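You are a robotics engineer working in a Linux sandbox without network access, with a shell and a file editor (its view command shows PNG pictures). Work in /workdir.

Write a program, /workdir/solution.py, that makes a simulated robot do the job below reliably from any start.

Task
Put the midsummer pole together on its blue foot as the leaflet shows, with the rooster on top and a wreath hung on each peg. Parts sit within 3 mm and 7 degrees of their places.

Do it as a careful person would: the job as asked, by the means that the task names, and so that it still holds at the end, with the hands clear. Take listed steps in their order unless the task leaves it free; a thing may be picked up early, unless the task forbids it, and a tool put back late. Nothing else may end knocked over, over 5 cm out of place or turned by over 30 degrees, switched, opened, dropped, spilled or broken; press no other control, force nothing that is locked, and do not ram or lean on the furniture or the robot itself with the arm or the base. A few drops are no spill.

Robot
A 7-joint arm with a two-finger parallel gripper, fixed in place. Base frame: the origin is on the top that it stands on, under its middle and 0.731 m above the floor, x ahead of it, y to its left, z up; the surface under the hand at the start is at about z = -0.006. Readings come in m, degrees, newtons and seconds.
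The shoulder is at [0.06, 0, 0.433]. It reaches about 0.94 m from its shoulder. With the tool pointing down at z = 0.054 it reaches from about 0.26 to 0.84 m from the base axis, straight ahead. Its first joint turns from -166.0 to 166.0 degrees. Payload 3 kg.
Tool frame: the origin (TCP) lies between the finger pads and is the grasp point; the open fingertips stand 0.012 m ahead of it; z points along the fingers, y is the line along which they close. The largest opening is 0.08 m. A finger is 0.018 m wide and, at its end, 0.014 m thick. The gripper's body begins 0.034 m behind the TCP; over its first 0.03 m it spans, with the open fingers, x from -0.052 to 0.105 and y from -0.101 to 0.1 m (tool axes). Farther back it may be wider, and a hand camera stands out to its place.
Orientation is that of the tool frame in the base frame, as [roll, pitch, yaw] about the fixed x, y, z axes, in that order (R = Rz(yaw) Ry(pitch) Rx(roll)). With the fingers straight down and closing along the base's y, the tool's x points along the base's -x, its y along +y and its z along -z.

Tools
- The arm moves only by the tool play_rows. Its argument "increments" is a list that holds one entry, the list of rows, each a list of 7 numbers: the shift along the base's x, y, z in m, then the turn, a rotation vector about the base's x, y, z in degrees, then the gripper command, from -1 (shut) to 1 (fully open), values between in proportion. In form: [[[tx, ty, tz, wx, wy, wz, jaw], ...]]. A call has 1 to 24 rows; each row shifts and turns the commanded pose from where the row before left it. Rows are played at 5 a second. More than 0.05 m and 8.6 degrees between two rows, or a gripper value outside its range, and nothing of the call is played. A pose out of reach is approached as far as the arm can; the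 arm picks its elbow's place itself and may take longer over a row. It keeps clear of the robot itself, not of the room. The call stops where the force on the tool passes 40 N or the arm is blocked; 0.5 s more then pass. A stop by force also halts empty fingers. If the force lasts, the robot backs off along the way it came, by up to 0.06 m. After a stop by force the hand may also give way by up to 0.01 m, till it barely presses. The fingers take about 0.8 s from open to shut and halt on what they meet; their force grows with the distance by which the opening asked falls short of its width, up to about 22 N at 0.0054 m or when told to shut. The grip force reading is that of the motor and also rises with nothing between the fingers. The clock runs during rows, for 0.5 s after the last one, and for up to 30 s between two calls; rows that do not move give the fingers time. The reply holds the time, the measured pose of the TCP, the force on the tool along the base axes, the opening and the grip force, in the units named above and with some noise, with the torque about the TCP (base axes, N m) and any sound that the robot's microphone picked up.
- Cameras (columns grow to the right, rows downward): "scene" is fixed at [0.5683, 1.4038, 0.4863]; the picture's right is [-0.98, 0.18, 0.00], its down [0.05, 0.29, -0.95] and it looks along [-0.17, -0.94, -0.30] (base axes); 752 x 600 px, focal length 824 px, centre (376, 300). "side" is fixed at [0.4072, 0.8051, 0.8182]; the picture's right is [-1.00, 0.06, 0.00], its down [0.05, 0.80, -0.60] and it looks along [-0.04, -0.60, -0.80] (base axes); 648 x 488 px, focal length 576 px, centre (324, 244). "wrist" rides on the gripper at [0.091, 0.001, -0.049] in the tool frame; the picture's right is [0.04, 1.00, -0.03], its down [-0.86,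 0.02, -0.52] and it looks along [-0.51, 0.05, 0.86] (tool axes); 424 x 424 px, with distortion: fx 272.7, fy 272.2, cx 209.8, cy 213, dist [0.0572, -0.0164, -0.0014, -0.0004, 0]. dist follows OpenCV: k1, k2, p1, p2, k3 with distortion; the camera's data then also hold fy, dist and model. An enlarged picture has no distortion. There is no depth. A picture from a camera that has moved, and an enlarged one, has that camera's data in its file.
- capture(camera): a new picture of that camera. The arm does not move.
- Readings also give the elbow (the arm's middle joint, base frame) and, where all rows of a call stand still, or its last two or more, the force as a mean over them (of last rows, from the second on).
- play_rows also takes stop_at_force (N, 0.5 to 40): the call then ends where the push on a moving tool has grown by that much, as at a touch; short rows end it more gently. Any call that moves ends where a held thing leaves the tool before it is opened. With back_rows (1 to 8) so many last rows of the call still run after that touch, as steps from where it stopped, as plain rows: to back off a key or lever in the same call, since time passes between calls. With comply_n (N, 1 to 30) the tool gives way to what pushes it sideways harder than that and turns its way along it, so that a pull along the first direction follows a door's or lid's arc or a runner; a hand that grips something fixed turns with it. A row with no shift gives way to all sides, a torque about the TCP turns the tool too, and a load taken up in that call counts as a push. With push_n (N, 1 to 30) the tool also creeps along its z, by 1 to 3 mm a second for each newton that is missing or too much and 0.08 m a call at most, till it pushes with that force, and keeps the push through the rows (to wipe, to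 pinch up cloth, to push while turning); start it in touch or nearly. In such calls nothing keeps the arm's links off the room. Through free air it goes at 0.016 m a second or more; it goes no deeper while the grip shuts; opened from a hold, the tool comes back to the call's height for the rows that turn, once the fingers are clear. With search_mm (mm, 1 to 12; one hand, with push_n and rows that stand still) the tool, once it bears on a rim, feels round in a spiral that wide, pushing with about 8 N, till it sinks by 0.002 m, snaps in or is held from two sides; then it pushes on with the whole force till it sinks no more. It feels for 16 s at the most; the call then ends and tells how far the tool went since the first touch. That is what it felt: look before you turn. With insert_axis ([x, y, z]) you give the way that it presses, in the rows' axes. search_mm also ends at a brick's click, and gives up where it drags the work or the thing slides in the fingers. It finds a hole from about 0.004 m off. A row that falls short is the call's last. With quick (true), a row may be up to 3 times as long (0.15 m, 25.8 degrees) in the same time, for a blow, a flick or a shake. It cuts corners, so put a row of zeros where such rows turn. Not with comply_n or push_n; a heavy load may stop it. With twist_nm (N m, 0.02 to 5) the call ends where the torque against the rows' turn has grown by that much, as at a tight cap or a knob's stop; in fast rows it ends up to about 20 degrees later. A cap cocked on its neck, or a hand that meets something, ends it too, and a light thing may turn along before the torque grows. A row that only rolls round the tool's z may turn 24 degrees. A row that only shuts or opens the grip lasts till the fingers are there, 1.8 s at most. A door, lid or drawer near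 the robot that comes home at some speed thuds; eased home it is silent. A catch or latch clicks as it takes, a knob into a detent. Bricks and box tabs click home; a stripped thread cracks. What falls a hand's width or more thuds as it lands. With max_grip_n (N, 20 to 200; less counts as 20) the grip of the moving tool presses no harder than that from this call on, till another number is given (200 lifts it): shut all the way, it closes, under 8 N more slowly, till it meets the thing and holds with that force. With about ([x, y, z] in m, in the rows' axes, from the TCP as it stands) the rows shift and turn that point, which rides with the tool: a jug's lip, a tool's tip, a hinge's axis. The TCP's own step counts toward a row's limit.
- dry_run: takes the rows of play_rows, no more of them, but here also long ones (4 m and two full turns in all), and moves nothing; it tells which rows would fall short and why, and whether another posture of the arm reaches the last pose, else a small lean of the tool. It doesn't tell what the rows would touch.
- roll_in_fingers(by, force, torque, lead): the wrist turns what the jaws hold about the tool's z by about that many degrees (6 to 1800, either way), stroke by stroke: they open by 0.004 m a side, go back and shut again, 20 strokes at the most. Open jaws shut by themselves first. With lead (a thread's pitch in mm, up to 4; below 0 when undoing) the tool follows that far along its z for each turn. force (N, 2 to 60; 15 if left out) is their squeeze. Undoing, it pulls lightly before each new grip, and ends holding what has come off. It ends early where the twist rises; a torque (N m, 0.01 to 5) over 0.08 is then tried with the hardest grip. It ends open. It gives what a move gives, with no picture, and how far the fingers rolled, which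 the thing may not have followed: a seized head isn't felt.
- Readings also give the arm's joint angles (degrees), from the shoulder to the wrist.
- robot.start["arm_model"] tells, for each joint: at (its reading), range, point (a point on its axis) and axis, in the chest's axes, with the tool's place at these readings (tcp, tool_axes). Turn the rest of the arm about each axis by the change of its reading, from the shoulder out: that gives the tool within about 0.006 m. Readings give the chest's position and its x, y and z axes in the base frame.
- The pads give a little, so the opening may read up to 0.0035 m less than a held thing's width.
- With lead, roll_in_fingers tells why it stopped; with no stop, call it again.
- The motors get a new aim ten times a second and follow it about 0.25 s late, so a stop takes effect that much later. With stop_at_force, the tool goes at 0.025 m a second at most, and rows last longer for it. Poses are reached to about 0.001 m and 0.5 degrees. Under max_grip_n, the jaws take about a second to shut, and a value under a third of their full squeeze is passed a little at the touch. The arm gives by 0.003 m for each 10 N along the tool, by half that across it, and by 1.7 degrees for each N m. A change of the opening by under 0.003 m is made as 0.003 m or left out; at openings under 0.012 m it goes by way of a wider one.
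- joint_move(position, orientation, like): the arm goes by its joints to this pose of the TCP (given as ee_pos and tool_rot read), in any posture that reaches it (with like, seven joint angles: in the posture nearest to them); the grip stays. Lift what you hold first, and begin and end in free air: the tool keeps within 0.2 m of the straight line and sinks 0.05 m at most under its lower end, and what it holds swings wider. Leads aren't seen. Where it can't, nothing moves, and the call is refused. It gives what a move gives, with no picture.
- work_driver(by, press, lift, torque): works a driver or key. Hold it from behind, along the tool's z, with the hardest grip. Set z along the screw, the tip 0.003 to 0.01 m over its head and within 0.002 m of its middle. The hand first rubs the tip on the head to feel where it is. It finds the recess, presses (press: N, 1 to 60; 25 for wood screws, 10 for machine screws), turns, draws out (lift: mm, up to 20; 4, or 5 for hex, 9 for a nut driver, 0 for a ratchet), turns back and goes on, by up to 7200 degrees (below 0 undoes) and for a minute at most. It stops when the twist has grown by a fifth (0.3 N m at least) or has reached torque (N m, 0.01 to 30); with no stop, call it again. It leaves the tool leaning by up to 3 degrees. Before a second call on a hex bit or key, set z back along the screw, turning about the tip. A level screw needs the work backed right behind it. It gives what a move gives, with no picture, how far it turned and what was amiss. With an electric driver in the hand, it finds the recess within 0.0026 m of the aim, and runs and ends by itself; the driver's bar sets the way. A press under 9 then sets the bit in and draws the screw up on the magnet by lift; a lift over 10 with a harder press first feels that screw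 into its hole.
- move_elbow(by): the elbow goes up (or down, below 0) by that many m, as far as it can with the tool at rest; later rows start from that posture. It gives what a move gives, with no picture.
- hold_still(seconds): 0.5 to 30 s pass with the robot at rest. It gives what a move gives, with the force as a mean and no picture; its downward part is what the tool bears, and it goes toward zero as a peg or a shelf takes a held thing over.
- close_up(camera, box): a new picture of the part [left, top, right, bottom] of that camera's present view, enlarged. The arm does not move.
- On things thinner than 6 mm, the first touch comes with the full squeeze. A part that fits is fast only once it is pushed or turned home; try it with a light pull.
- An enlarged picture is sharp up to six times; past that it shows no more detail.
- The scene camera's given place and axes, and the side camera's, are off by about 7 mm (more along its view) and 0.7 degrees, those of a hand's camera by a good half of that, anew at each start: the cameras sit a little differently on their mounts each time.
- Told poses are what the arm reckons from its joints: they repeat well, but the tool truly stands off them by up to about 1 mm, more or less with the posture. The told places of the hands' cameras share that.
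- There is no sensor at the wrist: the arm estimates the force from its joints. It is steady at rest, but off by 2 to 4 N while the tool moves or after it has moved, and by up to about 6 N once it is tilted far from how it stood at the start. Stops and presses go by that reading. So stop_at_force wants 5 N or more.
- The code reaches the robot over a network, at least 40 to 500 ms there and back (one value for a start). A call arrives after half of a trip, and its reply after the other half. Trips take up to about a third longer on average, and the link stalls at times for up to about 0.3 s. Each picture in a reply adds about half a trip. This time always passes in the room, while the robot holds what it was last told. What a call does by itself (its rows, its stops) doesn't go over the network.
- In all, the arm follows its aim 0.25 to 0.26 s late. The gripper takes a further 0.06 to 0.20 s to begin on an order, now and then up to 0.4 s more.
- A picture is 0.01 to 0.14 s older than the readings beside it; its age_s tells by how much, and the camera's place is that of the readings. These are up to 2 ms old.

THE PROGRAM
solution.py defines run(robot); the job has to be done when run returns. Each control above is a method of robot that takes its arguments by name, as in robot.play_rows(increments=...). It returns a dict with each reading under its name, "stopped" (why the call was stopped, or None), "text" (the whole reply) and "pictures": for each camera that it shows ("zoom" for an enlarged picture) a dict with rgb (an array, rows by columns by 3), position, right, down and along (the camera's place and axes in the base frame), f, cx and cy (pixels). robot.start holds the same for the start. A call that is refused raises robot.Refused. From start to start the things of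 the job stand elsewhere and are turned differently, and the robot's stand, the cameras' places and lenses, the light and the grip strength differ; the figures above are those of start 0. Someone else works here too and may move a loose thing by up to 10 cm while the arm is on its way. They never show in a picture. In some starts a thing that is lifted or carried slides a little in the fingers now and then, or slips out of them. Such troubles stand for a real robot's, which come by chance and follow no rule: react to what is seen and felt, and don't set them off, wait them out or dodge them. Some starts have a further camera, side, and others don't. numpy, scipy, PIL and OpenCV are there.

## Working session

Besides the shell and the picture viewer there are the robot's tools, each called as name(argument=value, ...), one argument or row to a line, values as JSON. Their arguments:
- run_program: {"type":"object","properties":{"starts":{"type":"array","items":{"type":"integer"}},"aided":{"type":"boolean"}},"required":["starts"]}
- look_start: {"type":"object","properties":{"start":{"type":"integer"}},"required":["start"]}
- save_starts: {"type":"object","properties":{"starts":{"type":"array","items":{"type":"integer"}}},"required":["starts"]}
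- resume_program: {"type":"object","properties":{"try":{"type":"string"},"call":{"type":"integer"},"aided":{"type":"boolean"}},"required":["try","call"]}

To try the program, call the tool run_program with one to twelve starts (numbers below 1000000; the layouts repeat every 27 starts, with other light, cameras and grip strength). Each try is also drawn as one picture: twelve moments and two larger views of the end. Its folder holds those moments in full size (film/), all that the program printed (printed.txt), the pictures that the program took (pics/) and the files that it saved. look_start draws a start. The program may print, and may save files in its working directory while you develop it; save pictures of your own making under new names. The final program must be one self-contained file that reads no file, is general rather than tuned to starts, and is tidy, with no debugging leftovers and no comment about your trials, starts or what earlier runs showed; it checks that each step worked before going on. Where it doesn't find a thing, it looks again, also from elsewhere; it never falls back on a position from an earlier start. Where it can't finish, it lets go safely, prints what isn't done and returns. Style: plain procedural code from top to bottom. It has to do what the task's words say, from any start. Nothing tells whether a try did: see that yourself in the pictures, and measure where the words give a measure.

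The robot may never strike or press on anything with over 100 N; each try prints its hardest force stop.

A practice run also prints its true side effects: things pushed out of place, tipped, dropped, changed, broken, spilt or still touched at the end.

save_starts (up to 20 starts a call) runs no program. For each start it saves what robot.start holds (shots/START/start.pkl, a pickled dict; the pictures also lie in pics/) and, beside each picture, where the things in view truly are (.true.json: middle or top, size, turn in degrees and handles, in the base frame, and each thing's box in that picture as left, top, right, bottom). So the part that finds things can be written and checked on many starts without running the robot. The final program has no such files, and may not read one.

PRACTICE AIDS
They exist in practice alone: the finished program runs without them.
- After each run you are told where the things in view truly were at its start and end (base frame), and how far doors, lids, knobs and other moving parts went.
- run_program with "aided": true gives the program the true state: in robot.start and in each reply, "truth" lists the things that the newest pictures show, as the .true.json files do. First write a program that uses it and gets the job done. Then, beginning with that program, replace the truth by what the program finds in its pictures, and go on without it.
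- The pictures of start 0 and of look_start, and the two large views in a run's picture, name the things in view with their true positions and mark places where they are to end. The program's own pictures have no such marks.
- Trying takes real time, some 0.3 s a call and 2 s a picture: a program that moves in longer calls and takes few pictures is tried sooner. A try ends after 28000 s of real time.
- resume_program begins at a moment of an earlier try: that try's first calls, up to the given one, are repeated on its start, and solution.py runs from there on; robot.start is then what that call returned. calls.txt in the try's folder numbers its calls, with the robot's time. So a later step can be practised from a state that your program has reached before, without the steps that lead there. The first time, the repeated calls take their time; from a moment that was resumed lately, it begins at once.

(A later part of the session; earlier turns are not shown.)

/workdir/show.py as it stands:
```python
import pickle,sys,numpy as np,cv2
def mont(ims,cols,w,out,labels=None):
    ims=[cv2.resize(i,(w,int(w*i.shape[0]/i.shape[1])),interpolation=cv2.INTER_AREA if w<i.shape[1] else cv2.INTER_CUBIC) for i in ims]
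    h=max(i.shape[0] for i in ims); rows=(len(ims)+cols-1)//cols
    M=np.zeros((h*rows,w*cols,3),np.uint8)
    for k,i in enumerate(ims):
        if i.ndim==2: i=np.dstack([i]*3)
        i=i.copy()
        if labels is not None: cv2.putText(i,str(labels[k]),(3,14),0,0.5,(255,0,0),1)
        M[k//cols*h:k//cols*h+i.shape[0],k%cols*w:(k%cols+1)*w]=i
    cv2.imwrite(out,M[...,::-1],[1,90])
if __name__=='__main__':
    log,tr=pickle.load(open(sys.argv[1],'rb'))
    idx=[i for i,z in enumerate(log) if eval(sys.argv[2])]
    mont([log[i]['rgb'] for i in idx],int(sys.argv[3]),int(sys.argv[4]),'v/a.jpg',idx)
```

```bash
cd /workdir && cat src/e_survey.py src/f_plan.py
```

```text
def look_down(w, spot, heading, tilt):
    """A wide picture of the desk round a spot; the heading counts from the arm's direction."""
    azimuth = np.degrees(np.arctan2(*(spot - SHOULDER)[::-1]))
    travel(w, above(w, aimed(w, np.r_[spot, w["ground"] + 0.015], azimuth + heading, tilt, 0.35), 0.24))
    return take_view(w, "wrist")


def likely_feet(w, views):
    """Poses at which the views seem to show the foot, with their scores, the best first."""
    found = []
    for score, pose in candidates(w, "foot", views, coloured_spots(w, BLUE, views, SHOULDER, 0.85), [0])[:5]:
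        pose, shares = measure(w, "foot", pose, views, (10, 10, 3, 0.1, 0.1, 8), (8, 5, 3, 3))
        found.append((score * shares.max(), pose))
    return sorted(found, key=lambda entry: -entry[0])


def find_foot(w):
    """Look with the hand's camera where the fixed one hints at the foot, then all round."""
    hints = [pose[:2, 3] for _, pose in likely_feet(w, [take_view(w, "scene")])[:2]]
    round_about = [SHOULDER + about("z", angle)[:2, 0] * 0.45 for angle in (0, 40, 80, -40, -80)]
    for spot in hints + round_about:
        w["strip"] = (spot, spot)
        try:
            found = likely_feet(w, [look_down(w, spot, 180, 5)])
        except Trouble:
            continue
        if found and found[0][0] > 0.35:
            w["poses"]["foot"] = found[0][1]
            return
    raise Trouble("the foot was not found")


def calibrate(w, views):
    """Fit the foot's pose, and how the hand's camera truly sits, to views from several sides."""
    foot = w["poses"]["foot"]
    views = [{**with_others(w, view, "foot"), "number": number} for number, view in enumerate(views)]

    def placed(x, view):
        slack = frame(x[10:].reshape(-1, 3)[view["number"]] * MM)
        return inverse(view["told"] @ frame(x[4:7] * MM, x[7:10])) @ slack @ foot @ frame(x[:3] * MM, UP * x[3])

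    spread = [10, 10, 10, 5, 3, 3, 5, 0.5, 0.5, 0.5] + [0.2] * 3 * len(views)
    x, shares = fit_outline(views, placed, spread, (20, 12, 8, 4, 2, 1, 1))
    if len(views) < 3 or shares.min() < 0.45:
        raise Trouble("the pictures of the foot disagree")
    w["fixes"]["wrist"] = frame(x[4:7] * MM, x[7:10])
    w["poses"]["foot"] = foot @ frame(x[:3] * MM, UP * x[3])
    w["ground"] = w["poses"]["foot"][2, 3]


def align_scene(w):
    """Correct the fixed camera's pose by where it sees the foot."""
    foot = w["poses"]["foot"]
    view = with_others(w, take_view(w, "scene", skin_of("foot", foot), 0.04), "foot")
    x, shares = fit_outline([view], lambda x, view: inverse(frame(x[:3] * MM, x[3:])) @ eye(w, view) @ foot,
                            (7, 7, 12, 0.7, 0.7, 0.7), (35, 25, 15, 8, 4, 2, 1.5, 1.5))
    if shares[0] > 0.4:
        w["fixes"]["scene"] = w["fixes"]["scene"] @ frame(x[:3] * MM, x[3:])
        w["cameras"] = ["scene", "wrist"]


def desk_map(w, views, height):
    """The desk round the foot as if seen from straight above, and the place of each pixel."""
    ticks = np.arange(-230, 231) * 0.002
    places = np.dstack(np.meshgrid(ticks, ticks, height)) + w["poses"]["foot"][:3, 3]
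    layers, count = [], 0
    for view in views:
        local = carry(eye(w, view), places)
        spots = pixels(view, local).astype(np.float32)
        seen = in_picture(view, spots)
        seen[seen] = unhidden([(view["hand"], eye(w, view) @ view["tool"])], local[seen])
        layers.append(np.where(seen[..., None], cv2.remap(view["rgb"], spots, None, cv2.INTER_LINEAR), 255))
        count = count + seen
    picture = np.take_along_axis(np.sort(layers, axis=0), count[None, ..., None] // 2, axis=0)[0]
    picture[count == 0] = np.median(picture[count > 0], axis=0)
    return picture.astype(np.float32), places


def find_board(w, views):
    """The rectangle round the foot that stands out most from the desk."""
    picture = cv2.resize(desk_map(w, views, 0)[0], (231, 231), interpolation=cv2.INTER_AREA)
    sizes = [tuple(int(half / 0.004) * 2 + 1 + grown for half in BOARD_HALF) for grown in (-6, 0, 6)]
    best = 0
    for angle in range(180):
        turned = cv2.warpAffine(picture, cv2.getRotationMatrix2D((115, 115), angle, 1), (231, 231))
        sums = [cv2.boxFilter(turned, -1, size, normalize=False)[85:146, 65:166] for size in sizes]
        inside, outside = np.diff(sums, axis=0) / np.diff(np.prod(sizes, axis=1))[:, None, None, None]
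        contrast = np.linalg.norm(inside - outside, axis=2)
        if contrast.max() > best:
            best, (row, column) = contrast.max(), np.unravel_index(contrast.argmax(), contrast.shape)
            w["board"] = frame(w["poses"]["foot"][:3, 3]) @ about("z", angle) @ at(4 * (column - 50), 4 * (row - 30), 0)
    w["strip"] = carry(w["board"], [(-0.27, 0, 0), (0.27, 0, 0)])[:, :2]


def inside_board(w, points):
    """How far points lie inside the board's edge."""
    return (BOARD_HALF - np.abs(carry(inverse(w["board"]), points)[..., :2])).min(-1)


def find_clutter(w, views):
    """Mark the low fittings of the board, and the tray beside it, as things to keep off."""
    picture, places = desk_map(w, views, 0.014)
    sharp = np.linalg.norm(cv2.morphologyEx(picture, cv2.MORPH_GRADIENT, np.ones((3, 3))), axis=2) > 75
    spots = places[sharp & (inside_board(w, places) > 0.015)]
    parts = cKDTree(np.vstack([skin_of(name, pose)[:, :2] for name, pose in w["poses"].items()]))
    spots = spots[parts.query(spots[:, :2])[0] > 0.012]
    w["fittings"] = np.vstack([spots + UP * rise for rise in (-0.006, 0.006)])
    picture, places = desk_map(w, views, 0.04)
    blue = cv2.morphologyEx(colour_maps(picture)[..., BLUE], cv2.MORPH_OPEN, np.ones((9, 9))) > 0.7
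    w["clutter"] = places[::4, ::4][(blue & (inside_board(w, places) < -0.015))[::4, ::4]]


def recognise(w, views):
    """Find in wide views the parts that are not yet on the foot; tells whether all are there."""
    loose = [name for name in ("crossbar", "pole", "spire", "first wreath", "second wreath", "garland", "rooster")
             if name not in w["mounted"]]
    w["poses"] = {name: w["poses"][name] for name in w["mounted"]}
    spots = {colour: coloured_spots(w, colour, views, w["board"][:2, 3], 0.48) for colour in (GREEN, GOLD)}
    for least, upright in ((0.55, True), (0.3, True), (0.3, False), (0.18, False)):
        for name in [name for name in loose if name not in w["poses"]]:
            kind = kind_of(name)
            taken = cKDTree(np.vstack([skin_of(other, pose) for other, pose in w["poses"].items()]))
            free = [spot for spot in spots[COLOUR.get(kind, GREEN)] if inside_board(w, np.r_[spot, 0]) > -0.2
                    and taken.query(np.r_[spot, w["ground"] + 0.01])[0] > 0.012][:12]
            for score, pose in candidates(w, kind, views, free, range(1 if upright else len(RESTS[kind])))[:3]:
                if score > least and np.mean(taken.query(skin_of(name, pose))[0] < 0.003) < 0.1:
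                    w["poses"][name] = pose
                    break
    return all(name in w["poses"] for name in loose)


def follow_foot(w, views):
    """If the foot has been moved, move with it all that stands on it."""
    old = w["poses"]["foot"]
    for score, pose in likely_feet(w, views)[:1]:
        new = min((pose @ turn for turn in QUARTERS), key=lambda pose: apart(pose, old)[1])
        if score > 0.2 and np.any(apart(new, old) > np.array([0.004, 3])):
            for name in w["mounted"]:
                w["poses"][name] = new @ inverse(old) @ w["poses"][name]


def take_stock(w, views=()):
    """Look over the board for the loose parts, and round about it if one is missing."""
    views = list(views)
    for stations in ([(-190, 0), (190, 0)], [(0, 0), (-260, 100), (-260, -100), (260, -100), (260, 100)]):
        for x, y in stations:
            taken = []
            for _ in range(3 if y == 0 else 2):
                try:
                    go_and_face(w, None, carry(w["board"], [(x * MM, y * MM, 0.02)]), 0.33, taken)
                except Trouble:
                    break
                taken.append(take_view(w, "wrist"))
            views += taken
        follow_foot(w, views)
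        find_board(w, views)
        if recognise(w, views):
            break
    find_clutter(w, views)


def get_bearings(w):
    """Find the foot, the board and the parts, and correct the poses of the cameras."""
    w["poses"] = {}
    glide(w, above(w, tool_pose(w), SAFE_HEIGHT), 0.03)
    find_foot(w)
    foot, wide, close = w["poses"]["foot"], [], []
    for heading, tilt in ((90, 25), (180, 40), (180, 5), (270, 25), (355, 5)):
        try:
            wide.append(look_down(w, foot[:2, 3], heading, tilt))
        except Trouble:
            continue
        close.append(take_view(w, "wrist", skin_of("foot", foot), 0.022))
    calibrate(w, close)
    find_board(w, wide)
    take_stock(w, wide)
    points, near = skin_of("foot", w["poses"]["foot"]), []
    for _ in range(4):
        go_and_face(w, "foot", points, 0.17, near)
        near.append(take_view(w, "wrist", points))
    calibrate(w, close + near)
    glide(w, above(w, tool_pose(w), 0.2), 0.03)
    align_scene(w)


# ---------------------------------------------------------------- choosing grips

# Where a part may be gripped: a frame whose y is the line of closing, the width (mm), a reluctance.
GRIPS = {
    "pole": [(at(0, 0, 143), 8.5, 0)] + [(about("z", angle) @ at(0, 0, 112), 12, 3) for angle in (0, 30, 60)],
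    "garland": [(about("z", angle) @ at(0, 0, 4.5), 55, 0) for angle in (0, 30, 60)],
    "crossbar": [(at(0, 0, 10), 18, 0)] + [(at(x, 0, 7.5) @ about("x", 90), 15, 4) for x in (-22, 22)],
    "spire": [(about("z", angle) @ at(0, 0, 36), 12, 0) for angle in (0, 30, 60)] + [(at(0, 0, 14), 18, 0)],
    "rooster": [(at(0, 0, 24), 12, 0), (at(10, 0, 32), 12, 2), (at(-12, 0, 31), 12, 2),
                (at(0, 0, 8) @ about("z", 90), 12, 4)],
    "wreath": [(at(22.2, 0, 0) @ about("x", 90), 9, 0), (at(22.2, 0, 0) @ about("z", 90), 9, 2), (np.eye(4), 53, 2)],
}
# Where on the pads the part may lie, and a reluctance.
BITES = [(at(0, 0, 4), 0), (at(0, 0, 8.5), 1), (at(-6, 0, 9.5), 2)]
RELEASE_OPENING = 0.007


def holds_of(kind):
    """The poses of the tool, in a part's frame, at which only the pads touch it."""
    holds = []
    for (place, width, reluctance), (bite, extra), angle, flip in product(GRIPS[kind], BITES, range(0, 360, 15), (0, 180)):
        hold = place @ about("y", angle) @ about("z", flip) @ inverse(bite)
        fingers, body = hand_gaps(hold, width * MM, SKIN[kind])
        if fingers > -1.2 * MM and body > 4 * MM:
            holds.append((hold, width * MM, reluctance + extra))
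    return holds


HOLDS = {kind: holds_of(kind) for kind in GRIPS}


def seat_of(w, name):
    """The frame of the place where a part belongs."""
    parent, place, _ = SEATS[name]
    return w["poses"][parent] @ place


def way_in(name):
    """The part's poses, in the frame of its seat, from just clear of it to where it is let go."""
    depth = SEATS[name][2]
    stages = [(0, 0, depth + 5), (0, 0, depth / 2), (0, 0, 0)] if depth else [(0, -23, 7), (0, 0, 7), (0, 0, 1.5)]
    return [at(*stage) @ RESTS[kind_of(name)][0][0] for stage in stages]


def strain(w, stages, points):
    """How awkward it is for the hand to pass through these poses and openings; infinite if it can't."""
    cost = 0
    for tool, opening in stages:
        fingers, body = hand_gaps(tool, opening, points)
        if fingers < 0.8 * MM or body < 3 * MM:
            return np.inf
        cost = max(cost, 4 * (1 - fingers / 0.004), 5 * (1 - body / 0.012))
    postures = [posture(w, tool) for tool, _ in (stages[0], stages[-2], stages[-1])]
    if any(joints is None for joints in postures) or np.ptp(postures, axis=0).max() > 45:
        return np.inf
    gap = min(forearm_gap(w, joints, points) for joints in postures)
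    return np.inf if gap < 0.004 else cost + max(0, 5 * (1 - gap / 0.02)) + 30 * overreach(w, stages[0][0])


def lean_cost(tool):
    return 5 * (1 + tool[2, 2])


def cheapest(options, full_cost):
    """The best of (rough cost, tool) options; the full cost only ever adds to the rough one."""
    best = (np.inf, None)
    for rough, tool in options:
        if rough >= best[0]:
            break
        best = min(best, (rough + full_cost(tool), tool), key=lambda entry: entry[0])
    return best


def ways_to_take(w, name, hold, width):
    pose, options = w["poses"][name], []
    floor = skin_of(name, pose)[:, 2].min()
    for tool in pose @ np.array(ALIKE[kind_of(name)]) @ hold:
        if tool[2, 2] < -0.45 and abs(tool[2, 1]) < 0.3:
            lowest = hand_corners(tool, width)[..., 2].min(1) - floor
            if lowest[:FINGERS].min() > 0.4 * MM and lowest[FINGERS:].min() > 6 * MM:
                options.append((lean_cost(tool), tool))
    return sorted(options, key=lambda entry: entry[0])


def ways_to_put(w, name, hold):
    scene = np.array(w["robot"].start["pictures"]["scene"]["along"])
    tools = seat_of(w, name) @ way_in(name)[-1] @ np.array(ALIKE[kind_of(name)]) @ hold
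    options = [(lean_cost(tool) + 0.5 * abs(tool[:3, 0] @ scene), tool) for tool in tools if tool[2, 2] < 0.1]
    return sorted(options, key=lambda entry: entry[0])


def opening_for(tool, width, points):
    """How wide to open for a grip: less so where a neighbour stands close."""
    return width + np.clip(hand_gaps(tool, width, points)[0], 0.006, 0.014)


def strain_of_taking(w, tool, width, points):
    opening = opening_for(tool, width, points)
    crowded = min(hand_gaps(tool, opening, w["fittings"])) < 0.003
    return 8 * crowded + strain(w, [(frame(UP * rise) @ tool, opening) for rise in (0, 0.025, 0.05)], points)


def strain_of_putting(w, name, tool, width, points):
    seat, way = seat_of(w, name), way_in(name)
    if hand_corners(tool, width)[..., 2].min() < w["ground"] + 0.025:
        return np.inf
    leaving = [(tool @ at(0, 0, -back), width + RELEASE_OPENING) for back in (0, 20, 45)]
    coming = [(seat @ stage @ inverse(seat @ way[-1]) @ tool, width) for stage in way[:2]]
    return strain(w, [*leaving[:2], coming[1], coming[0], leaving[2]], points)


def plan_grip(w, name):
    """The handiest grip with which a part can be both taken and put on."""
    points, rough = obstacles(w, but=name), []
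    for hold, width, reluctance in HOLDS[kind_of(name)]:
        taking = ways_to_take(w, name, hold, width)
        putting = ways_to_put(w, name, hold) if taking else []
        if putting:
            rough.append((reluctance + taking[0][0] + putting[0][0], reluctance, width, taking, putting))
    best = {"cost": np.inf}
    for bound, reluctance, width, taking, putting in sorted(rough, key=lambda entry: entry[0]):
        if bound >= best["cost"]:
            break
        put_cost, put = cheapest(putting, lambda tool: strain_of_putting(w, name, tool, width, points))
        if reluctance + put_cost + taking[0][0] < best["cost"]:
            take_cost, take = cheapest(taking, lambda tool: strain_of_taking(w, tool, width, points))
            if reluctance + take_cost + put_cost < best["cost"]:
                best = {"cost": reluctance + take_cost + put_cost, "take": take, "put": put, "width": width}
    return best


def choose_facing(w):
    foot = w["poses"]["foot"]
    w["poses"]["foot"] = max((foot @ turn for turn in QUARTERS), key=lambda pose: pose[:2, 1] @ (foot[:2, 3] - SHOULDER))
```

```bash
cd /workdir && cat src/g_work.py dev/hooks.py dev/env.py
```

```text
# ---------------------------------------------------------------- taking a part

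# The turns about the vertical to try, since a wide view doesn't tell them apart.
DOUBTS = {"pole": range(0, 90, 18), "garland": range(0, 90, 10), "crossbar": (0, 180),
          "spire": range(0, 90, 18), "rooster": (0, 180), "wreath": (0,)}


def is_upright(name, pose):
    return abs(pose[2, 2]) < 0.5 if kind_of(name) == "wreath" else pose[2, 2] > 0.9


def refit(w, name, pose, views, reaches):
    """Measure a loose part; if it then stands flat on the board, take it to do so exactly."""
    pose, shares = measure(w, name, pose, views, (5, 5, 4, 3, 3, 8), reaches)
    axis = np.abs(pose[2, :3]).argmax()
    lean = np.degrees(np.cross(pose[:3, axis] * np.sign(pose[2, axis]), UP))
    height = skin_of(name, pose)[:, 2].min() - w["ground"]
    if kind_of(name) != "wreath" and np.linalg.norm(lean) < 3:
        pivot = frame(middle_of(name, pose))
        pose = pivot @ frame(turn=lean) @ inverse(pivot) @ pose
        height = skin_of(name, pose)[:, 2].min() - w["ground"]
        for level in (0, -BOARD_THICKNESS):
            if abs(height - level) < 0.002:
                return measure(w, name, frame(UP * (level - height)) @ pose, views, (3, 3, 0.4, 0.1, 0.1, 5), (2, 1))
    return pose, shares


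def locate(w, name):
    """Measure a loose part closely from two sides; returns the views."""
    kind, views = kind_of(name), []
    for _ in range(2):
        points = skin_of(name, w["poses"][name])
        go_and_face(w, name, points, 0.24 if kind in ("pole", "crossbar") else 0.18, views)
        views.append(take_view(w, "wrist", points, 0.014))
    pivot = frame(carry(w["poses"][name], coloured_core(kind)[1]))
    trials = [measure(w, name, pivot @ about("z", angle) @ inverse(pivot) @ w["poses"][name], views,
                      (5, 5, 4, 3, 3, 8), (8, 4, 2, 1)) for angle in DOUBTS[kind]]
    pose, shares = refit(w, name, max(trials, key=lambda trial: trial[1].mean())[0], views, (2, 1))
    if shares.min() < 0.33:
        del w["poses"][name]
        raise Trouble(f"the {name} is not where it was seen")
    w["poses"][name] = pose
    return views


def look_again(w, name, views):
    """Add a view of a loose part from where the hand is, and make sure that it is still there."""
    old = w["poses"][name]
    views.append(take_view(w, "wrist", skin_of(name, old)))
    pose, shares = refit(w, name, old, views, (2, 1))
    if shares[-1] < 0.3:
        del w["poses"][name]
        raise Trouble(f"the {name} has been moved")
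    w["poses"][name] = pose
    return pose


def settle(w, goal):
    """Creep up on a pose till the readings say that the tool is there."""
    for _ in range(3):
        if np.all(apart(tool_pose(w), goal) < np.array([0.3 * MM, 0.25])):
            break
        glide(w, goal, 0.008)


def pick(w, name):
    """Grip a loose part and lift it; returns the turn with which it is to be put on."""
    views = locate(w, name)
    plan = plan_grip(w, name)
    if plan["cost"] == np.inf:
        raise Trouble(f"there is no way to grip the {name}")
    hold = inverse(w["poses"][name]) @ plan["take"]
    clear = max(skin_of(name, w["poses"][name])[:, 2].max() + 0.012, w["ground"] + 0.035)
    rise = frame(UP * (clear - hand_corners(plan["take"], 0)[..., 2].min()))
    opening = opening_for(plan["take"], plan["width"], obstacles(w, but=name))
    set_opening(w, max(opening, 0.04))
    travel(w, rise @ plan["take"])
    tool = look_again(w, name, views) @ hold
    set_opening(w, opening)
    glide(w, rise @ tool)
    try:
        if glide(w, tool, 0.004, stop_at_force=7):
            raise Trouble(f"the hand met something on its way to the {name}")
        settle(w, look_again(w, name, views) @ hold)
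        set_opening(w, 0)
        if abs(w["reading"]["width"] + 0.001 - plan["width"]) > 0.0035:
            raise Trouble(f"the fingers did not get the {name} squarely")
    except Trouble:
        set_opening(w, opening)
        glide(w, rise @ tool)
        raise
    grip = inverse(tool_pose(w)) @ w["poses"][name]
    change = grip @ hold
    w["grip"] = frame(change[:3, 3] * (1, 0, 1), turn_between(np.eye(4), change) * (0, 1, 0)) @ inverse(hold)
    w["held"], w["held width"], w["taken at"] = name, w["reading"]["width"], tool_pose(w)
    w["turn"] = inverse(seat_of(w, name) @ way_in(name)[-1]) @ plan["put"] @ inverse(hold)
    glide(w, frame(UP * 0.05) @ tool_pose(w), 0.006)


# ---------------------------------------------------------------- putting it on

def measure_joint(w, name, views, spread, reaches, earlier=()):
    """Fit a part, in the hand or just put on, together with the stack that it goes onto.

    spread is how far the part may have shifted (mm) and turned (degrees), in the hand along the
    tool's axes and else along those of its seat, and last how far it may have spun about its own
    axis. Earlier views count for the stack alone. Returns the new poses, and how well the part
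    and the stack fit.
    """
    stack = [other for other in w["mounted"][1:] if kind_of(other) != "wreath"] or ["foot"]
    joint = seat_of(w, name) @ at(0, 0, SEATS[name][2] if w["held"] else 0)
    seen = [*earlier, *views]
    entries = [{**with_others(w, view, other), "name": other, "eye": eye(w, view), "number": number}
               for other in [name] + stack for number, view in enumerate(seen) if other != name or number >= len(earlier)]
    relative = {other: inverse(joint) @ w["poses"][other] for other in [name] + stack}

    def pose_of(x, other, tool):
        moved, own = joint @ frame(x[:3] * MM, x[3:6]), frame(x[6:9] * MM, x[9:12])
        if other != name:
            return moved @ relative[other]
        return (tool @ own @ w["grip"] if w["held"] else moved @ own @ relative[name]) @ about("z", x[12])

    def placed(x, entry):
        pose = entry["eye"] @ pose_of(x, entry["name"], entry["tool"])
        pose[:2, 3] += x[13:].reshape(-1, 2)[entry["number"]] * MM
        return pose

    slack = [2 if view["camera"] == "scene" else 0.25 for view in seen[:-1]] + [0.01]
    lean = 0.1 if stack == ["foot"] or w["held"] else 0.4
    x, shares = fit_outline(entries, placed, [1, 1, 0.4, lean, lean, 1.5, *spread, *np.repeat(slack, 2)], reaches)
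    poses = {other: pose_of(x, other, views[-1]["tool"]) for other in [name] + stack}
    return poses, shares[:len(views)], shares[len(views):].reshape(len(stack), -1).max(0)


def joint_points(w, name):
    """Points round the place where the held part meets its seat."""
    if kind_of(name) == "wreath":
        return carry(seat_of(w, name), block((-28, 28), (-30, 18), (-20, 35)) * MM)
    return carry(seat_of(w, name) @ at(0, 0, SEATS[name][2]), block((-18, 18), (-18, 18), (-25, 35)) * MM)


def tool_for(w, name, stage):
    """The tool's pose that has the held part at a stage of its way in."""
    return seat_of(w, name) @ stage @ w["turn"] @ inverse(w["grip"])


def line_up(w, name):
    """Bring the held part to just before its seat, measuring both till they are in line."""
    entry = way_in(name)[0]
    clear = (at(0, 0, 15) if SEATS[name][2] else at(0, -15, 0)) @ entry
    besides = [tool_for(w, name, clear) @ at(0, 0, y) for y in ((35, -35, 0) if SEATS[name][2] else (0,))]
    travel(w, next((tool for tool in besides if route_to(w, tool)), besides[-1]))
    points = np.vstack([joint_points(w, name), skin_of(name, tool_pose(w) @ w["grip"])])
    first, known = [take_view(w, camera, points) for camera in w["cameras"]], w["poses"]
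    spin = 10 if name == "garland" else 2
    poses, _, _ = measure_joint(w, name, first, (2, 0.3, 2, 0.3, 3, 0.5, spin), (10, 6, 3, 2, 1, 1))
    w["poses"], w["grip"] = {**known, **poses}, inverse(first[-1]["tool"]) @ poses[name]
    glide(w, tool_for(w, name, clear), 0.01)
    for _ in range(3):
        settle(w, tool_for(w, name, entry))
        views = [take_view(w, camera, joint_points(w, name), 0) for camera in w["cameras"]]
        poses, _, _ = measure_joint(w, name, views, (0.7, 0.3, 0.7, 0.2, 0.5, 0.3, 1), (3, 2, 1, 1), first[-1:])
        w["poses"], w["grip"] = {**known, **poses}, inverse(views[-1]["tool"]) @ poses[name]
        if apart(poses[name], seat_of(w, name) @ entry @ w["turn"])[0] < 1.2 * MM:
            break
    settle(w, tool_for(w, name, entry))


def short_of_seat(w, name):
    """How far (mm) the held part still is above its place."""
    return (inverse(seat_of(w, name)) @ tool_pose(w) @ w["grip"])[2, 3] / MM


def slide_on(w, name):
    """Lower the held part onto its seat; where it catches on an edge, ease it a little aside."""
    depth = SEATS[name][2]
    lip = [(58, 2.5), (52, 0.8)] if name == "garland" else []
    nudges = [about("z", angle)[:2, 0] * size for size in (0.7, 1.4) for angle in (0, 180, 90, 270)]
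    nudge = (0, 0)
    for height, stride in [(depth - 4, 0.8), *lip, (3, 2.5), (-4, 0.8)]:
        while glide(w, tool_for(w, name, at(*nudge, height)), stride * MM, stop_at_force=6.5):
            print("   slide", height, short_of_seat(w, name))
            if short_of_seat(w, name) < 1.5 or not nudges:
                rows = [(0, 0, -MM, 0, 0, 0)] * 5 + [np.zeros(6)] * 3
                play(w, rows)
                print("   press", short_of_seat(w, name), w["reading"]["force"])
                play(w, [(0, 0, 2.2 * MM, 0, 0, 0)] * 2)
                print("   eased", short_of_seat(w, name), w["reading"]["force"])
                return
            nudge = nudges.pop(0)
            glide(w, tool_for(w, name, at(*nudge, short_of_seat(w, name) + 1.5)), MM)


def hang(w, name):
    for stage in way_in(name)[1:]:
        glide(w, tool_for(w, name, stage), 0.003)
    settle(w, tool_for(w, name, way_in(name)[-1]))


def let_go(w):
    name, w["held"] = w["held"], None
    w["poses"][name] = tool_pose(w) @ w["grip"]
    set_opening(w, w["held width"] + RELEASE_OPENING)
    glide(w, tool_pose(w) @ at(0, 0, -45), 0.006)


def inspect(w, name):
    """Look at a part that has been put on from two sides, and tell whether it is in its place."""
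    w["poses"][name] = seat_of(w, name) @ RESTS[kind_of(name)][0][0]
    points, views = np.vstack([skin_of(name, w["poses"][name]), joint_points(w, name)]), []
    for _ in range(2):
        go_and_face(w, name, points, 0.24 if name in ("pole", "crossbar", "garland") else 0.18, views)
        if not views:
            set_opening(w, 0.08)
        views.append(take_view(w, "wrist", points))
    views = [take_view(w, camera, points) for camera in w["cameras"][:-1]] + views
    poses, shares, _ = measure_joint(w, name, views, (2, 2, 3, 2, 2, 4, 0.1), (6, 3, 2, 1, 1))
    w["poses"].update(poses)
    rel = inverse(seat_of(w, name)) @ w["poses"][name]
    print("   inspect", rel[:3, 3] / MM, turn_between(RESTS[kind_of(name)][0][0], rel))
    return shares.max() > 0.35


def new_world(robot):
    start = robot.start
    return {"robot": robot, "reading": start, "opening": 0.08, "held": None, "poses": {}, "mounted": ["foot"],
            "ground": 0.0, "clutter": np.zeros((0, 3)), "cameras": ["wrist"],
            "mount": inverse(pose_read(start)) @ told_pose(start["pictures"]["wrist"]),
            "fixes": {"scene": np.eye(4), "wrist": np.eye(4)}}


def run(robot):
    w = new_world(robot)
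    get_bearings(w)
    choose_facing(w)
    for name in SEATS:
        for attempt in range(3):
            try:
                if name not in w["poses"]:
                    take_stock(w)
                if not w["held"]:
                    pick(w, name)
                line_up(w, name)
                (slide_on if SEATS[name][2] else hang)(w, name)
                let_go(w)
                inspect(w, name)
                w["mounted"].append(name)
                break
            except Trouble as trouble:
                print(trouble)
        else:
            return


import pickle,time
np.set_printoptions(precision=2,suppress=True,linewidth=200)
NAMES={'pole foot':'foot','leafy pole':'pole','spoked garland':'garland','leafy crossbar':'crossbar','pole spire':'spire','gilt rooster':'rooster','flower wreath':'wreath'}
def truepose(t):
    k=NAMES[t['name']]; c=np.array(t['centre'])
    T=frame(c)@about('z',t['yaw'])
    if k=='wreath': return T@about('x',90)
    return T@at(*dict(foot=(0,0,-20),pole=(0,0,-81.5),garland=(0,0,-7),crossbar=(0,11,-7.5),spire=(0,0,-31.5),rooster=(0.7,0,-21))[k])
def trueposes(things):
    out={};ws=0
    for t in things:
        if t['name'] in NAMES:
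            n=NAMES[t['name']]
            if n=='wreath': n=['first','second'][ws]+' wreath'; ws+=1
            out[n]=truepose(t)
    return out
import traceback
D=dict(log=[],w=None,stack=[],truth={},events=[])
def world_copy(w): return {k:(dict(v) if isinstance(v,dict) else list(v) if isinstance(v,list) else v) for k,v in w.items() if k not in('robot','reading')}|{'reading':{k:w['reading'][k] for k in('ee_pos','tool_rot','width','clock','joint angles')}}
def truth_now(w):
    if 'truth' not in w['robot'].start: return {}
    new=trueposes(w['robot'].capture(camera='scene')['truth'])
    if 'first wreath' in new and 'second wreath' not in new: del new['first wreath']
    D['truth'].update(new); return D['truth']
def err(w,n):
    if n not in w['poses']: return 'unknown'
    P=tool_pose(w)@w['grip'] if n==w['held'] else w['poses'][n]; k=kind_of(n)
    c=[T for m,T in D['truth'].items() if kind_of(m)==k]
    if not c: return str(middle_of(n,P)*1000)
    T=min(c,key=lambda T:apart(T,P)[0]); T=min((T@a for a in ALIKE[k]),key=lambda T:apart(T,P)[1])
    return '%s %s'%(((middle_of(n,P)-middle_of(n,T))*1000).round(1),turn_between(T,P).round(1))
def wrap(fn,after=None,before=None):
    f=globals()[fn]
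    def g(w,*a,**k):
        D['w']=w; D['stack'].append(fn+(':'+a[0] if a and isinstance(a[0],str) else '')); t=time.process_time()
        b=before(w,*a) if before else None
        try: r=f(w,*a,**k)
        finally: D['stack'].pop()
        if after: after(w,r,b,time.process_time()-t,*a)
        return r
    globals()[fn]=g
def _tv(w,v,b,t,*a):
    v['id']=len(D['log'])
    D['log'].append({**v,'rgb':cv2.imencode('.jpg',v['rgb'],[1,97,cv2.IMWRITE_JPEG_SAMPLING_FACTOR,0x111111])[1],'tag':'/'.join(D['stack']),'wide':len(a)<2})
wrap('take_view',_tv)
def event(fn):
    def b(w,*a):
        a=[[v['id'] for v in x] if isinstance(x,list) and x and isinstance(x[0],dict) else x for x in a]
        D['events'].append((fn,world_copy(w),a,dict(D['truth']))); return world_copy(w)
    return b
def clk(w): return '[%.0f]'%w['reading']['clock']
def _gb(w,r,b,t):
    truth_now(w); print(clk(w),'bearings',w['cameras'],'fix',w['fixes']['wrist'][:3,3]*1000,turn_between(np.eye(4),w['fixes']['wrist']),'foot',err(w,'foot'),'cpu %.0f'%t)
wrap('get_bearings',_gb)
wrap('calibrate',None,event('calibrate'))
def _rec(w,r,b,t,*a):
    truth_now(w); print(clk(w),'recognise',r,'cpu %.0f'%t,' '.join(n[:3]+err(w,n).split(']')[0]+']' for n in w['poses']))
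wrap('recognise',_rec,event('recognise'))
def _loc(w,r,b,t,n,*a):
    truth_now(w); print(clk(w),'locate',n,err(w,n),D['sh'],'cpu %.0f'%t)
wrap('locate',_loc)
def _rf(w,r,b,t,*a): D['sh']=r[1]
wrap('refit',_rf,event('refit'))
def _la(w,r,b,t,n,*a): print(clk(w),'  again',err(w,n),D['sh'])
wrap('look_again',_la)
def desc(T): return 'h%d t%d'%((np.degrees(np.arctan2(T[0,1],-T[1,1]))-np.degrees(np.arctan2(T[1,3],T[0,3]-0.06)))%360, np.round(np.degrees(np.arctan2(T[2,0],-T[2,2]))))
def _pg(w,r,b,t,n,*a):
    if 'choose_facing' not in D['stack']: print(clk(w),'  plan %.1f'%r['cost'],*((desc(r['take']),desc(r['put']),(inverse(w['poses'][n])@r['take'])[:3,3]*1000) if 'take' in r else ()),'cpu %.0f'%t)
wrap('plan_grip',_pg); wrap('choose_facing',lambda w,r,b,t:print('facing cpu %.0f'%t))
def _pk(w,r,b,t,n,*a):
    truth_now(w); print(clk(w),'  picked, width %.1f'%(1000*w['held width']),err(w,n))
wrap('pick',_pk)
def _mj(w,r,b,t,n,views,*a):
    w2={**w,'poses':{**w['poses'],**r[0]}}; J=lambda w:seat_of(w,n)@at(0,0,SEATS[n][2])
    g0,g1=(w['grip'],inverse(views[-1]['tool'])@r[0][n]) if w['held'] else (w['poses'][n],r[0][n])
    print(clk(w),'  joint e%d'%(len(D['events'])-1),'own',((g1[:3,3]-g0[:3,3])*1000).round(1),turn_between(g0,g1).round(1),'seat',((J(w2)[:3,3]-J(b)[:3,3])*1000).round(1),turn_between(J(b),J(w2)).round(1),r[1],r[2])
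wrap('measure_joint',_mj,event('measure_joint'))
def _in(w,r,b,t,n,*a):
    tr=truth_now(w); print(clk(w),'  after',r,'err',err(w,n))
    if tr: print('      true in foot frame:',' '.join('%s%s%d'%(m[:3],((inverse(w['poses']['foot'])@tr[m])[:3,3]*1000).round(0),turn_between(w['poses']['foot'],tr[m])[2]) for m in tr if m in w['mounted']+[n] or kind_of(m)==kind_of(n)))
wrap('inspect',_in); wrap('line_up')
def _note(w,r):
    for k in r:
        if 'sound' in k or 'heard' in k: print('     SOUND',r['clock'],r[k])
    if r['stopped']: print('     stop',r['clock'],r['stopped'][:48],r['force'])
wrap('note',None,_note)
_run=run
def run(robot):
    if 'truth' in robot.start: D['truth']=trueposes(robot.start['truth'])
    try: _run(robot)
    except Exception: traceback.print_exc(file=__import__('sys').stdout)
    pickle.dump((D['log'],D['events']),open('log.pkl','wb'))
import glob
for f in sorted(glob.glob('/workdir/src/*.py')): exec(compile(open(f).read(),f,'exec'))
import pickle,time,sys
from show import mont
np.set_printoptions(precision=2,suppress=True,linewidth=200)
def draw(view,kind,pose,im=None,k=2,col=(255,0,0)):
    s=outline(view,kind,pose,view.get('others',[]))
    if im is None: im=cv2.resize(view['rgb'],None,fx=k,fy=k,interpolation=cv2.INTER_CUBIC)
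    for p in pixels(view,carry(pose,s[:,:3])): cv2.circle(im,tuple((((p+0.5)*k-0.5)*16).astype(int)),24,col,-1,cv2.LINE_AA,4)
    return im
import json,os
NAMES={'pole foot':'foot','leafy pole':'pole','spoked garland':'garland','leafy crossbar':'crossbar','pole spire':'spire','gilt rooster':'rooster','flower wreath':'wreath'}
def truepose(t):
    k=NAMES[t['name']]; c=np.array(t['centre'])
    T=frame(c)@about('z',t['yaw'])
    if k=='wreath': return T@about('x',90)
    return T@at(*dict(foot=(0,0,-20),pole=(0,0,-81.5),garland=(0,0,-7),crossbar=(0,11,-7.5),spire=(0,0,-31.5),rooster=(0.7,0,-21))[k])
def trueposes(things):
    out={};ws=0
    for t in things:
        if t['name'] in NAMES:
            n=NAMES[t['name']]
            if n=='wreath': n=['first','second'][ws]+' wreath'; ws+=1
            out[n]=truepose(t)
    return out
def shot(s):
    st=pickle.load(open(f'shots/{s}/start.pkl','rb'))
    best={}
    for c in ('scene','side'):
        p=trueposes(json.load(open(f'shots/{s}/pics/000_{c}.true.json'))['things'])
        if len(p)>len(best): best=p
    return st,best
class Fake:
    class Refused(Exception): pass
    def __init__(s,st): s.start=st; s.T=pose_read(st); s.q=np.array(st['joint angles'],float); s.width=0.08; s.clock=0; s.n=0
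    def read(s):
        s.clock+=1
        return {'ee_pos':s.T[:3,3].copy(),'tool_rot':Rotation.from_matrix(s.T[:3,:3]).as_euler('xyz',degrees=True),'joint angles':s.q.copy(),'width':s.width,'stopped':None,'clock':s.clock,'force':[0,0,0]}
    def joint_move(s,position,orientation,like):
        s.T=pose_read({'ee_pos':position,'tool_rot':orientation}); s.q=np.array(like); s.n+=1; return s.read()
def fake_world(s,poses=None):
    st,tr=shot(s); r=Fake(st); tr=poses or tr
    w=dict(robot=r,reading=st,opening=0.08,held=None,grip=None,clutter=np.zeros((0,3)),poses=tr,ground=tr['foot'][2,3],mount=inverse(pose_read(st))@told_pose(st['pictures']['wrist']),fixes={c:np.eye(4) for c in st['pictures']})
    P=np.array([p[:2,3] for p in tr.values()]); m=P.mean(0); u=np.linalg.svd(P-m)[2][0]; q=(P-m)@u; w['strip']=(m+u*q.min(),m+u*q.max())
    return w
def put(w,T):
    r=w['robot']; r.T=T; r.q=posture(w,T); w['reading']=r.read()
def load(d):
    log,ev=pickle.load(open(glob.glob('runs/'+d+'/log.pkl')[0],'rb'))
    for v in log: v['rgb']=cv2.imdecode(v['rgb'],1)
    return log,ev
def overlay(w,v):
    im=None
    for n in w['poses']:
        P=v['tool']@w['grip'] if n==w['held'] else w['poses'][n]
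        im=draw(with_others(w,v,n),kind_of(n),eye(w,v)@P,im,col=(255,0,0) if n in w['mounted'] else (255,0,255))
    return im
```

View /workdir/start0/pics/000_side.png

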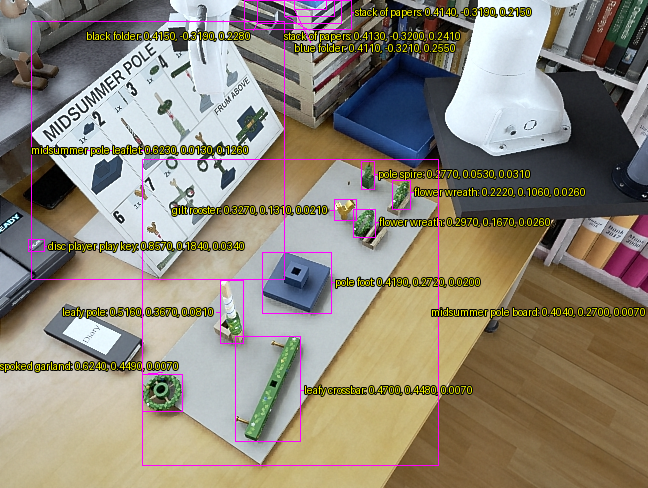

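```bash
cd /workdir && ls . runs v dev; cat runs/012_start4/printed.txt; cat dev/t10.py; cat show.py
```

```text
.:
dev
dev0.py
lib0.py
mont.py
pics
rect.py
runs
shots
show.py
solution.py
src
start0
v

dev:
collect.py
env.py
hooks.py
shape.py
t1.py
t10.py
t2.py
t3.py
t4.py
t5.py
t6.py
t7.py
t8.py
t9.py

runs:
003_start5
004_start5
006_start2
007_start6
008_start6
009_start1
009_start24
009_start6
010_start0
010_start21
010_start3
010_start9
011_start4
012_start4

v:
a.jpg
b.jpg
m_scene0.jpg
m_scene0.png
m_scene1.jpg
m_scene1.png
m_scene2.jpg
m_scene2.png
m_side0.jpg
m_side0.png
m_side1.jpg
m_side2.jpg
m_wrist0.jpg
m_wrist0.png
m_wrist1.jpg
m_wrist2.jpg
[46] recognise True cpu 4 foo[-0.1 -0.   0.2] cro[ 2.1  3.2 -0.3] spi[-1.1  1.1 -0.3] fir[-0.6  0.1  1.2] sec[-2.6 -0.9  1.2] roo[-1.6 -0.8  0.2] pol[ 0.4  0.1 -0.3] gar[ 1.9 -0.9  0.6]
[69] bearings ['scene', 'wrist'] fix [3.25 2.09 0.51] [-0.15  0.38  0.69] foot [-0.2 -0.   0.6] [-0.   0.  -0.8] cpu 10
facing cpu 0
[75] locate pole [-0.6  0.3  0.7] [-0.1 -0.1 -0.9] [0.76 0.8 ] cpu 1
[75]   plan 0.1 h255 t0 h251 t0 [  0.  -0. 147.] cpu 0
[81]   again [-0.5  0.3  0.9] [ 0.  -0.1 -0.9] [0.74 0.8  0.8 ]
[88]   again [-0.6  0.1  0.9] [ 0.1 -0.1 -0.9] [0.74 0.81 0.81 0.85]
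[96]   picked, width 8.4 [-0.5  0.7  1.4] [-0.  -0.1  0.3]
[98]   joint e6 own [ 0.6  1.3 -0.7] [-0.6  0.4 -0.9] seat [-0.1  0.1  0.3] [ 0.2 -0.   0.2] [0.64 0.33] [0.84 0.78]
[105]   joint e7 own [-3.2 -1.3  0.5] [ 0.4 -0.8  0.4] seat [-0.6 -0.3  0.3] [ 0.2 -0.1 -0.1] [0.86 0.86] [0.8  0.77 0.87]
[110]   joint e8 own [-0.2 -0.  -0.1] [0.  0.  0.1] seat [0.1 0.  0.1] [ 0.1 -0.   0. ] [0.84 0.87] [0.8  0.8  0.87]
[114]   joint e9 own [ 0.1  0.  -0. ] [-0.  0.  0.] seat [-0.   0.1  0. ] [ 0. -0.  0.] [0.85 0.87] [0.79 0.8  0.87]
     stop 127.2 stopped in row 7: the force on the tool changed  [-0.2, -0.1, 1.3]
   slide -4 1.2331674386392988
   press 0.9361371068632718 [-0.7, 1.4, 10.9]
   eased 0.7269201319181906 [-1.6, 0.1, -0.7]
[142]   joint e10 own [0.2 0.  1.2] [-0.4  0.2 -0.3] seat [ 0.1 -0.2 -0.4] [-0.  -0.  -0.1] [0.84 0.78 0.86] [0.83 0.89 0.81]
   inspect [ 0.07 -0.2   1.59] [ 0.4  -0.06 -0.21]
[142]   after True err [-0.5 -0.   2. ] [ 0.2 -0.   0.1]
      true in foot frame: foo[-0. -0. -1.]90 pol[-0. -0. 12.]89
[148] locate garland [ 0.1 -0.6  1.1] [ 0.   0.  -0.9] [0.69 0.68] cpu 1
[148]   plan 7.6 h102 t45 h191 t45 [-1.24  2.14 15.46] cpu 0
[158]   again [-0.9 -0.5  1.5] [ 0.   0.  -0.9] [0.69 0.68 0.69]
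[163]   again [-0.9 -0.6  1.7] [ 0.  0. -1.] [0.69 0.68 0.69 0.68]
[172]   picked, width 53.5 [-2.9 -2.6  1.2] [0.1 0.1 4.8]
[177]   joint e14 own [ 3.5 -0.5  1. ] [-3.8 -2.3  4.2] seat [-1.6  0.1 -1.8] [0.  0.1 1.2] [0.84 0.71] [0.87 0.54]
[181]   joint e15 own [-1.2 -0.2  0.8] [ 0.1  0.6 -0.1] seat [ 0.3 -1.6  0.3] [-0.1 -0.1 -0.5] [0.81 0.76] [0.65 0.92 0.7 ]
[186]   joint e16 own [-0.1 -0.   0.1] [0.  0.4 0.1] seat [-0.1  0.1  0.1] [-0.  -0.1 -0. ] [0.84 0.77] [0.63 0.93 0.8 ]
     stop 206.4 stopped in row 7: the force on the tool changed  [-1.6, -0.2, 3.6]
   slide -4 0.6415765532001312
   press 0.24117667917212746 [0.0, 0.3, 14.9]
   eased 0.4304097789925194 [-0.1, -2.1, 4.5]
[224]   joint e17 own [0.8 1.1 0.2] [ 0.4 -0.4 -0.7] seat [1.2 1.5 0.1] [ 0.  -0.1  0.3] [0.74 0.72 0.71] [0.78 0.78 0.83]
   inspect [0.3  0.58 0.09] [-0.43  0.16 -0.94]
[224]   after True err [-0.  -0.5  1.2] [ 0.5 -0.4 -0.9]
      true in foot frame: foo[-0. -0. -1.]90 pol[-0. -0. 12.]90 gar[ 0. -1. 86.]90
[234] locate crossbar [0.3 0.  0.7] [ 0.1  0.1 -0.5] [0.66 0.82] cpu 1
[234]   plan 0.1 h202 t0 h72 t0 [ 0.  0. 14.] cpu 0
[241]   again [-0.4  0.7  1. ] [ 0.1  0.  -0.5] [0.66 0.82 0.78]
[247]   again [-0.4  0.3  1.1] [ 0.1  0.  -0.5] [0.66 0.82 0.78 0.81]
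[255]   picked, width 17.8 [-0.6 -0.   1.7] [ 0.1 -0.1 -0.4]
[262]   joint e21 own [ 0.  -0.5  0.3] [-0.  -0.2  0.2] seat [ 4.7 -2.1 -0.2] [0.1 0.1 1.1] [0.83 0.86] [0.45 0.13]
[268]   joint e22 own [ 0.6 -0.  -0.2] [ 0.  -0.   0.1] seat [-0.   0.8 -0.2] [  0.    0.1 -12. ] [0.91 0.81] [0.14 0.73 0.  ]
     stop 276.6 stopped in row 13: the force on the tool changed [-1.0, 0.9, 0.0]
   slide 29 33.61539146933692
     stop 280.1 stopped in row 7: the force on the tool changed  [-0.9, -0.2, 0.4]
   slide 29 33.70748501062473
     stop 283.8 stopped in row 6: the force on the tool changed  [-1.6, 0.8, 0.6]
   slide 29 33.51447681100746
     stop 287.1 stopped in row 6: the force on the tool changed  [-1.0, 0.2, 1.1]
   slide 29 33.614848100956145
     stop 290.7 stopped in row 6: the force on the tool changed  [-1.4, 0.2, 1.1]
   slide 29 33.71023840688114
     stop 294.1 stopped in row 6: the force on the tool changed  [-2.0, 0.7, 0.8]
   slide 29 33.50869290162981
     stop 298.0 stopped in row 6: the force on the tool changed  [-1.8, 0.0, 0.5]
   slide 29 33.814929020742376
     stop 301.8 stopped in row 7: the force on the tool changed  [-3.5, 0.6, -0.1]
   slide 29 33.51483589736421
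     stop 305.9 stopped in row 8: the force on the tool changed  [-3.1, -0.7, 0.9]
   slide 29 33.60607599536247
   press 33.40713091434156 [-2.2, 0.0, 9.6]
   eased 33.505630107872896 [-2.7, -0.1, 1.5]
[321]   joint e23 own [-3.1 -3.4  3.4] [-1.5  1.6  6.5] seat [-1.3 -0.8  0.2] [ 1.4  1.  -0.8] [0.02 0.09 0.04] [0.71 0.62 0.63]
   inspect [-0.57  3.45  3.23] [2.94 0.85 7.32]
[321]   after False err [ -9.8   1.1 -19.3] [-1.4  1.6  3.7]
      true in foot frame: foo[-1.  1. -1.]90 pol[-2.  0. 12.]90 gar[-1. -1. 86.]96 cro[-13.  -0. 165.]-7
[330] locate spire [-0.1  0.4  0.4] [ 0.1 -0.1 -0.7] [0.81 0.79] cpu 1
[330]   plan 0.1 h305 t0 h247 t1 [ 0.  0. 40.] cpu 0
[337]   again [0.4 0.3 0.9] [ 0.1  0.  -1. ] [0.81 0.78 0.81]
[344]   again [ 0.6 -0.   0.9] [ 0.2  0.1 -1. ] [0.82 0.77 0.82 0.81]
[352]   picked, width 11.9 [-0.   0.3  1.4] [ 0.4  0.3 -0.8]
[356]   joint e27 own [-1.  -0.7  0.4] [-0.   0.1 -0.9] seat [-3.4 -0.3  0.4] [-0. -0.  1.] [0.93 0.79] [0.72 0.25]
[363]   joint e28 own [0.4 0.1 0.3] [0.1 0.2 0.1] seat [1.6 0.7 0.1] [-0.  -0.1 -0.7] [0.94 0.95] [0.35 0.73 0.7 ]
[367]   joint e29 own [0.1 0.1 0.1] [-0. -0.  0.] seat [-0.   0.3 -0.3] [ 0.  -0.1  2.7] [0.93 0.96] [0.37 0.7  0.69]
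[391]   joint e30 own [ 0.3  3.4 -4.3] [ 1.7 -1.2 -0.1] seat [ 0.3  3.1 -1.5] [-1.7 -0.4  1. ] [0.81 0.87 0.8 ] [0.69 0.64 0.9 ]
   inspect [ 0.44 -0.99 -2.81] [-3.49 -0.48 -1.05]
[391]   after True err [-0.1 -0.4  1.5] [ 0.1  0.  -0.5]
      true in foot frame: foo[-0. -0. -1.]90 pol[-0. -0. 12.]89 gar[-0. -1. 86.]95 cro[ -5. -37.  -1.]1 spi[ -0.  -2. 155.]-90
[399] locate rooster [-0.6 -0.2  0.6] [-0.   0.  -0.4] [0.85 0.62] cpu 1
[399]   plan 2.7 h164 t0 h250 t0 [ 0. -0. 28.] cpu 1
[406]   again [-1.4 -0.   1.2] [-0.   0.  -0.4] [0.85 0.61 0.84]
[412]   again [-1.4 -0.3  0.9] [ 0.  -0.  -0.4] [0.85 0.62 0.84 0.75]
[421]   picked, width 11.9 [-0.5 -0.3  0.7] [-0.  -0.1 -0.3]
[424]   joint e34 own [-3.2 -0.9  1.7] [-0.   0.3  1.3] seat [-3.6  5.9 -0.1] [ 0.1  0.  -7.4] [0.64 0.72] [0.54 0.23]
[431]   joint e35 own [ 2.7  0.4 -0.9] [-0.1  0.6 -0.9] seat [ 1.1 -4.9  1.8] [ 0.4 -0.1  2.7] [0.15 0.79] [0.24 0.1  0.71]
[436]   joint e36 own [ 1.3  0.2 -1.8] [ 0.2 -0.8 -0.7] seat [ 1.6 -0.9 -1.9] [-0.1  0.1 -1.9] [0.67 0.78] [0.12 0.63 0.66]
[440]   joint e37 own [-0.7 -0.1  0.7] [ 0.1 -0.8  0.3] seat [ 0.4 -0.3 -0.6] [-0.1  0.  -2.2] [0.68 0.79] [0.11 0.59 0.64]
     stop 452.3 stopped in row 9: the force on the tool changed  [-1.7, -0.6, 2.7]
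   slide -4 -0.07207081922417508
   press -0.5586069569437739 [-1.1, 0.3, 12.0]
   eased -0.5694721556302809 [-2.7, 0.7, 2.8]
[467]   joint e38 own [ 0.5 -0.4 -0.2] [-0.7 -0.5 -0.3] seat [ 0.7  0.2 -0.9] [-0.4 -0.3  9.6] [0.49 0.78 0.63] [0.77 0.85 0.78]
   inspect [0.01 0.57 0.69] [ 0.18  0.33 -9.94]
[467]   after True err [0.4 0.6 1. ] [-0.2 -0.4 -0.6]
      true in foot frame: foo[-0. -0. -1.]90 pol[-1.  1. 12.]90 gar[-0. -1. 86.]96 cro[ -5. -37.  -1.]1 spi[ -1.  -1. 155.]-89 roo[ -0.  -0. 204.]-9
[478] locate first wreath [-0.   0.8  2.3] [ 1.7 -0.5 -1.1] [0.74 0.67] cpu 1
[478]   plan 6.5 h179 t2 h241 t59 [-21.44   9.75   0.  ] cpu 7
[492]   again [-0.1  1.3  2.9] [ 2.9 -0.7 -1.2] [0.74 0.67 0.75]
[498]   again [-0.1  1.4  2.8] [ 4.7 -0.9 -1.2] [0.74 0.66 0.77 0.75]
[506]   picked, width 8.9 [-0.5  0.8  2.1] [ 4.6 -1.1 -0.2]
there is no clear way
there is no clear way
there is no clear way
exec(open('dev/env.py').read())
def desc(T): 
    return 'h%d t%d'%((np.degrees(np.arctan2(T[0,1],-T[1,1]))-np.degrees(np.arctan2(T[1,3],T[0,3]-0.06)))%360, np.round(np.degrees(np.arctan2(T[2,0],-T[2,2]))))
for s in SS:
    w=fake_world(s); w['fittings']=np.zeros((0,3)); t=time.time()
    c=choose_facing(w); print(s,np.round(c),'%.0fs'%(time.time()-t),end=' ')
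    for n in SEATS:
        p=plan_grip(w,n)
        print('|',n[:2],'%.1f'%p['cost'],(desc(p['take'])+'>'+desc(p['put']) if 'take' in p and p['cost']>1.5 else ''),end='')
        w['poses'][n]=seat_of(w,n)@way_in(n)[-1]
    print()
import pickle,sys,numpy as np,cv2
def mont(ims,cols,w,out,labels=None):
    ims=[cv2.resize(i,(w,int(w*i.shape[0]/i.shape[1])),interpolation=cv2.INTER_AREA if w<i.shape[1] else cv2.INTER_CUBIC) for i in ims]
    h=max(i.shape[0] for i in ims); rows=(len(ims)+cols-1)//cols
    M=np.zeros((h*rows,w*cols,3),np.uint8)
    for k,i in enumerate(ims):
        if i.ndim==2: i=np.dstack([i]*3)
        i=i.copy()
        if labels is not None: cv2.putText(i,str(labels[k]),(3,14),0,0.5,(255,0,0),1)
        M[k//cols*h:k//cols*h+i.shape[0],k%cols*w:(k%cols+1)*w]=i
    cv2.imwrite(out,M[...,::-1],[1,90])
if __name__=='__main__':
    log,tr=pickle.load(open(sys.argv[1],'rb'))
    idx=[i for i,z in enumerate(log) if eval(sys.argv[2])]
    mont([log[i]['rgb'] for i in idx],int(sys.argv[3]),int(sys.argv[4]),'v/a.jpg',idx)
```

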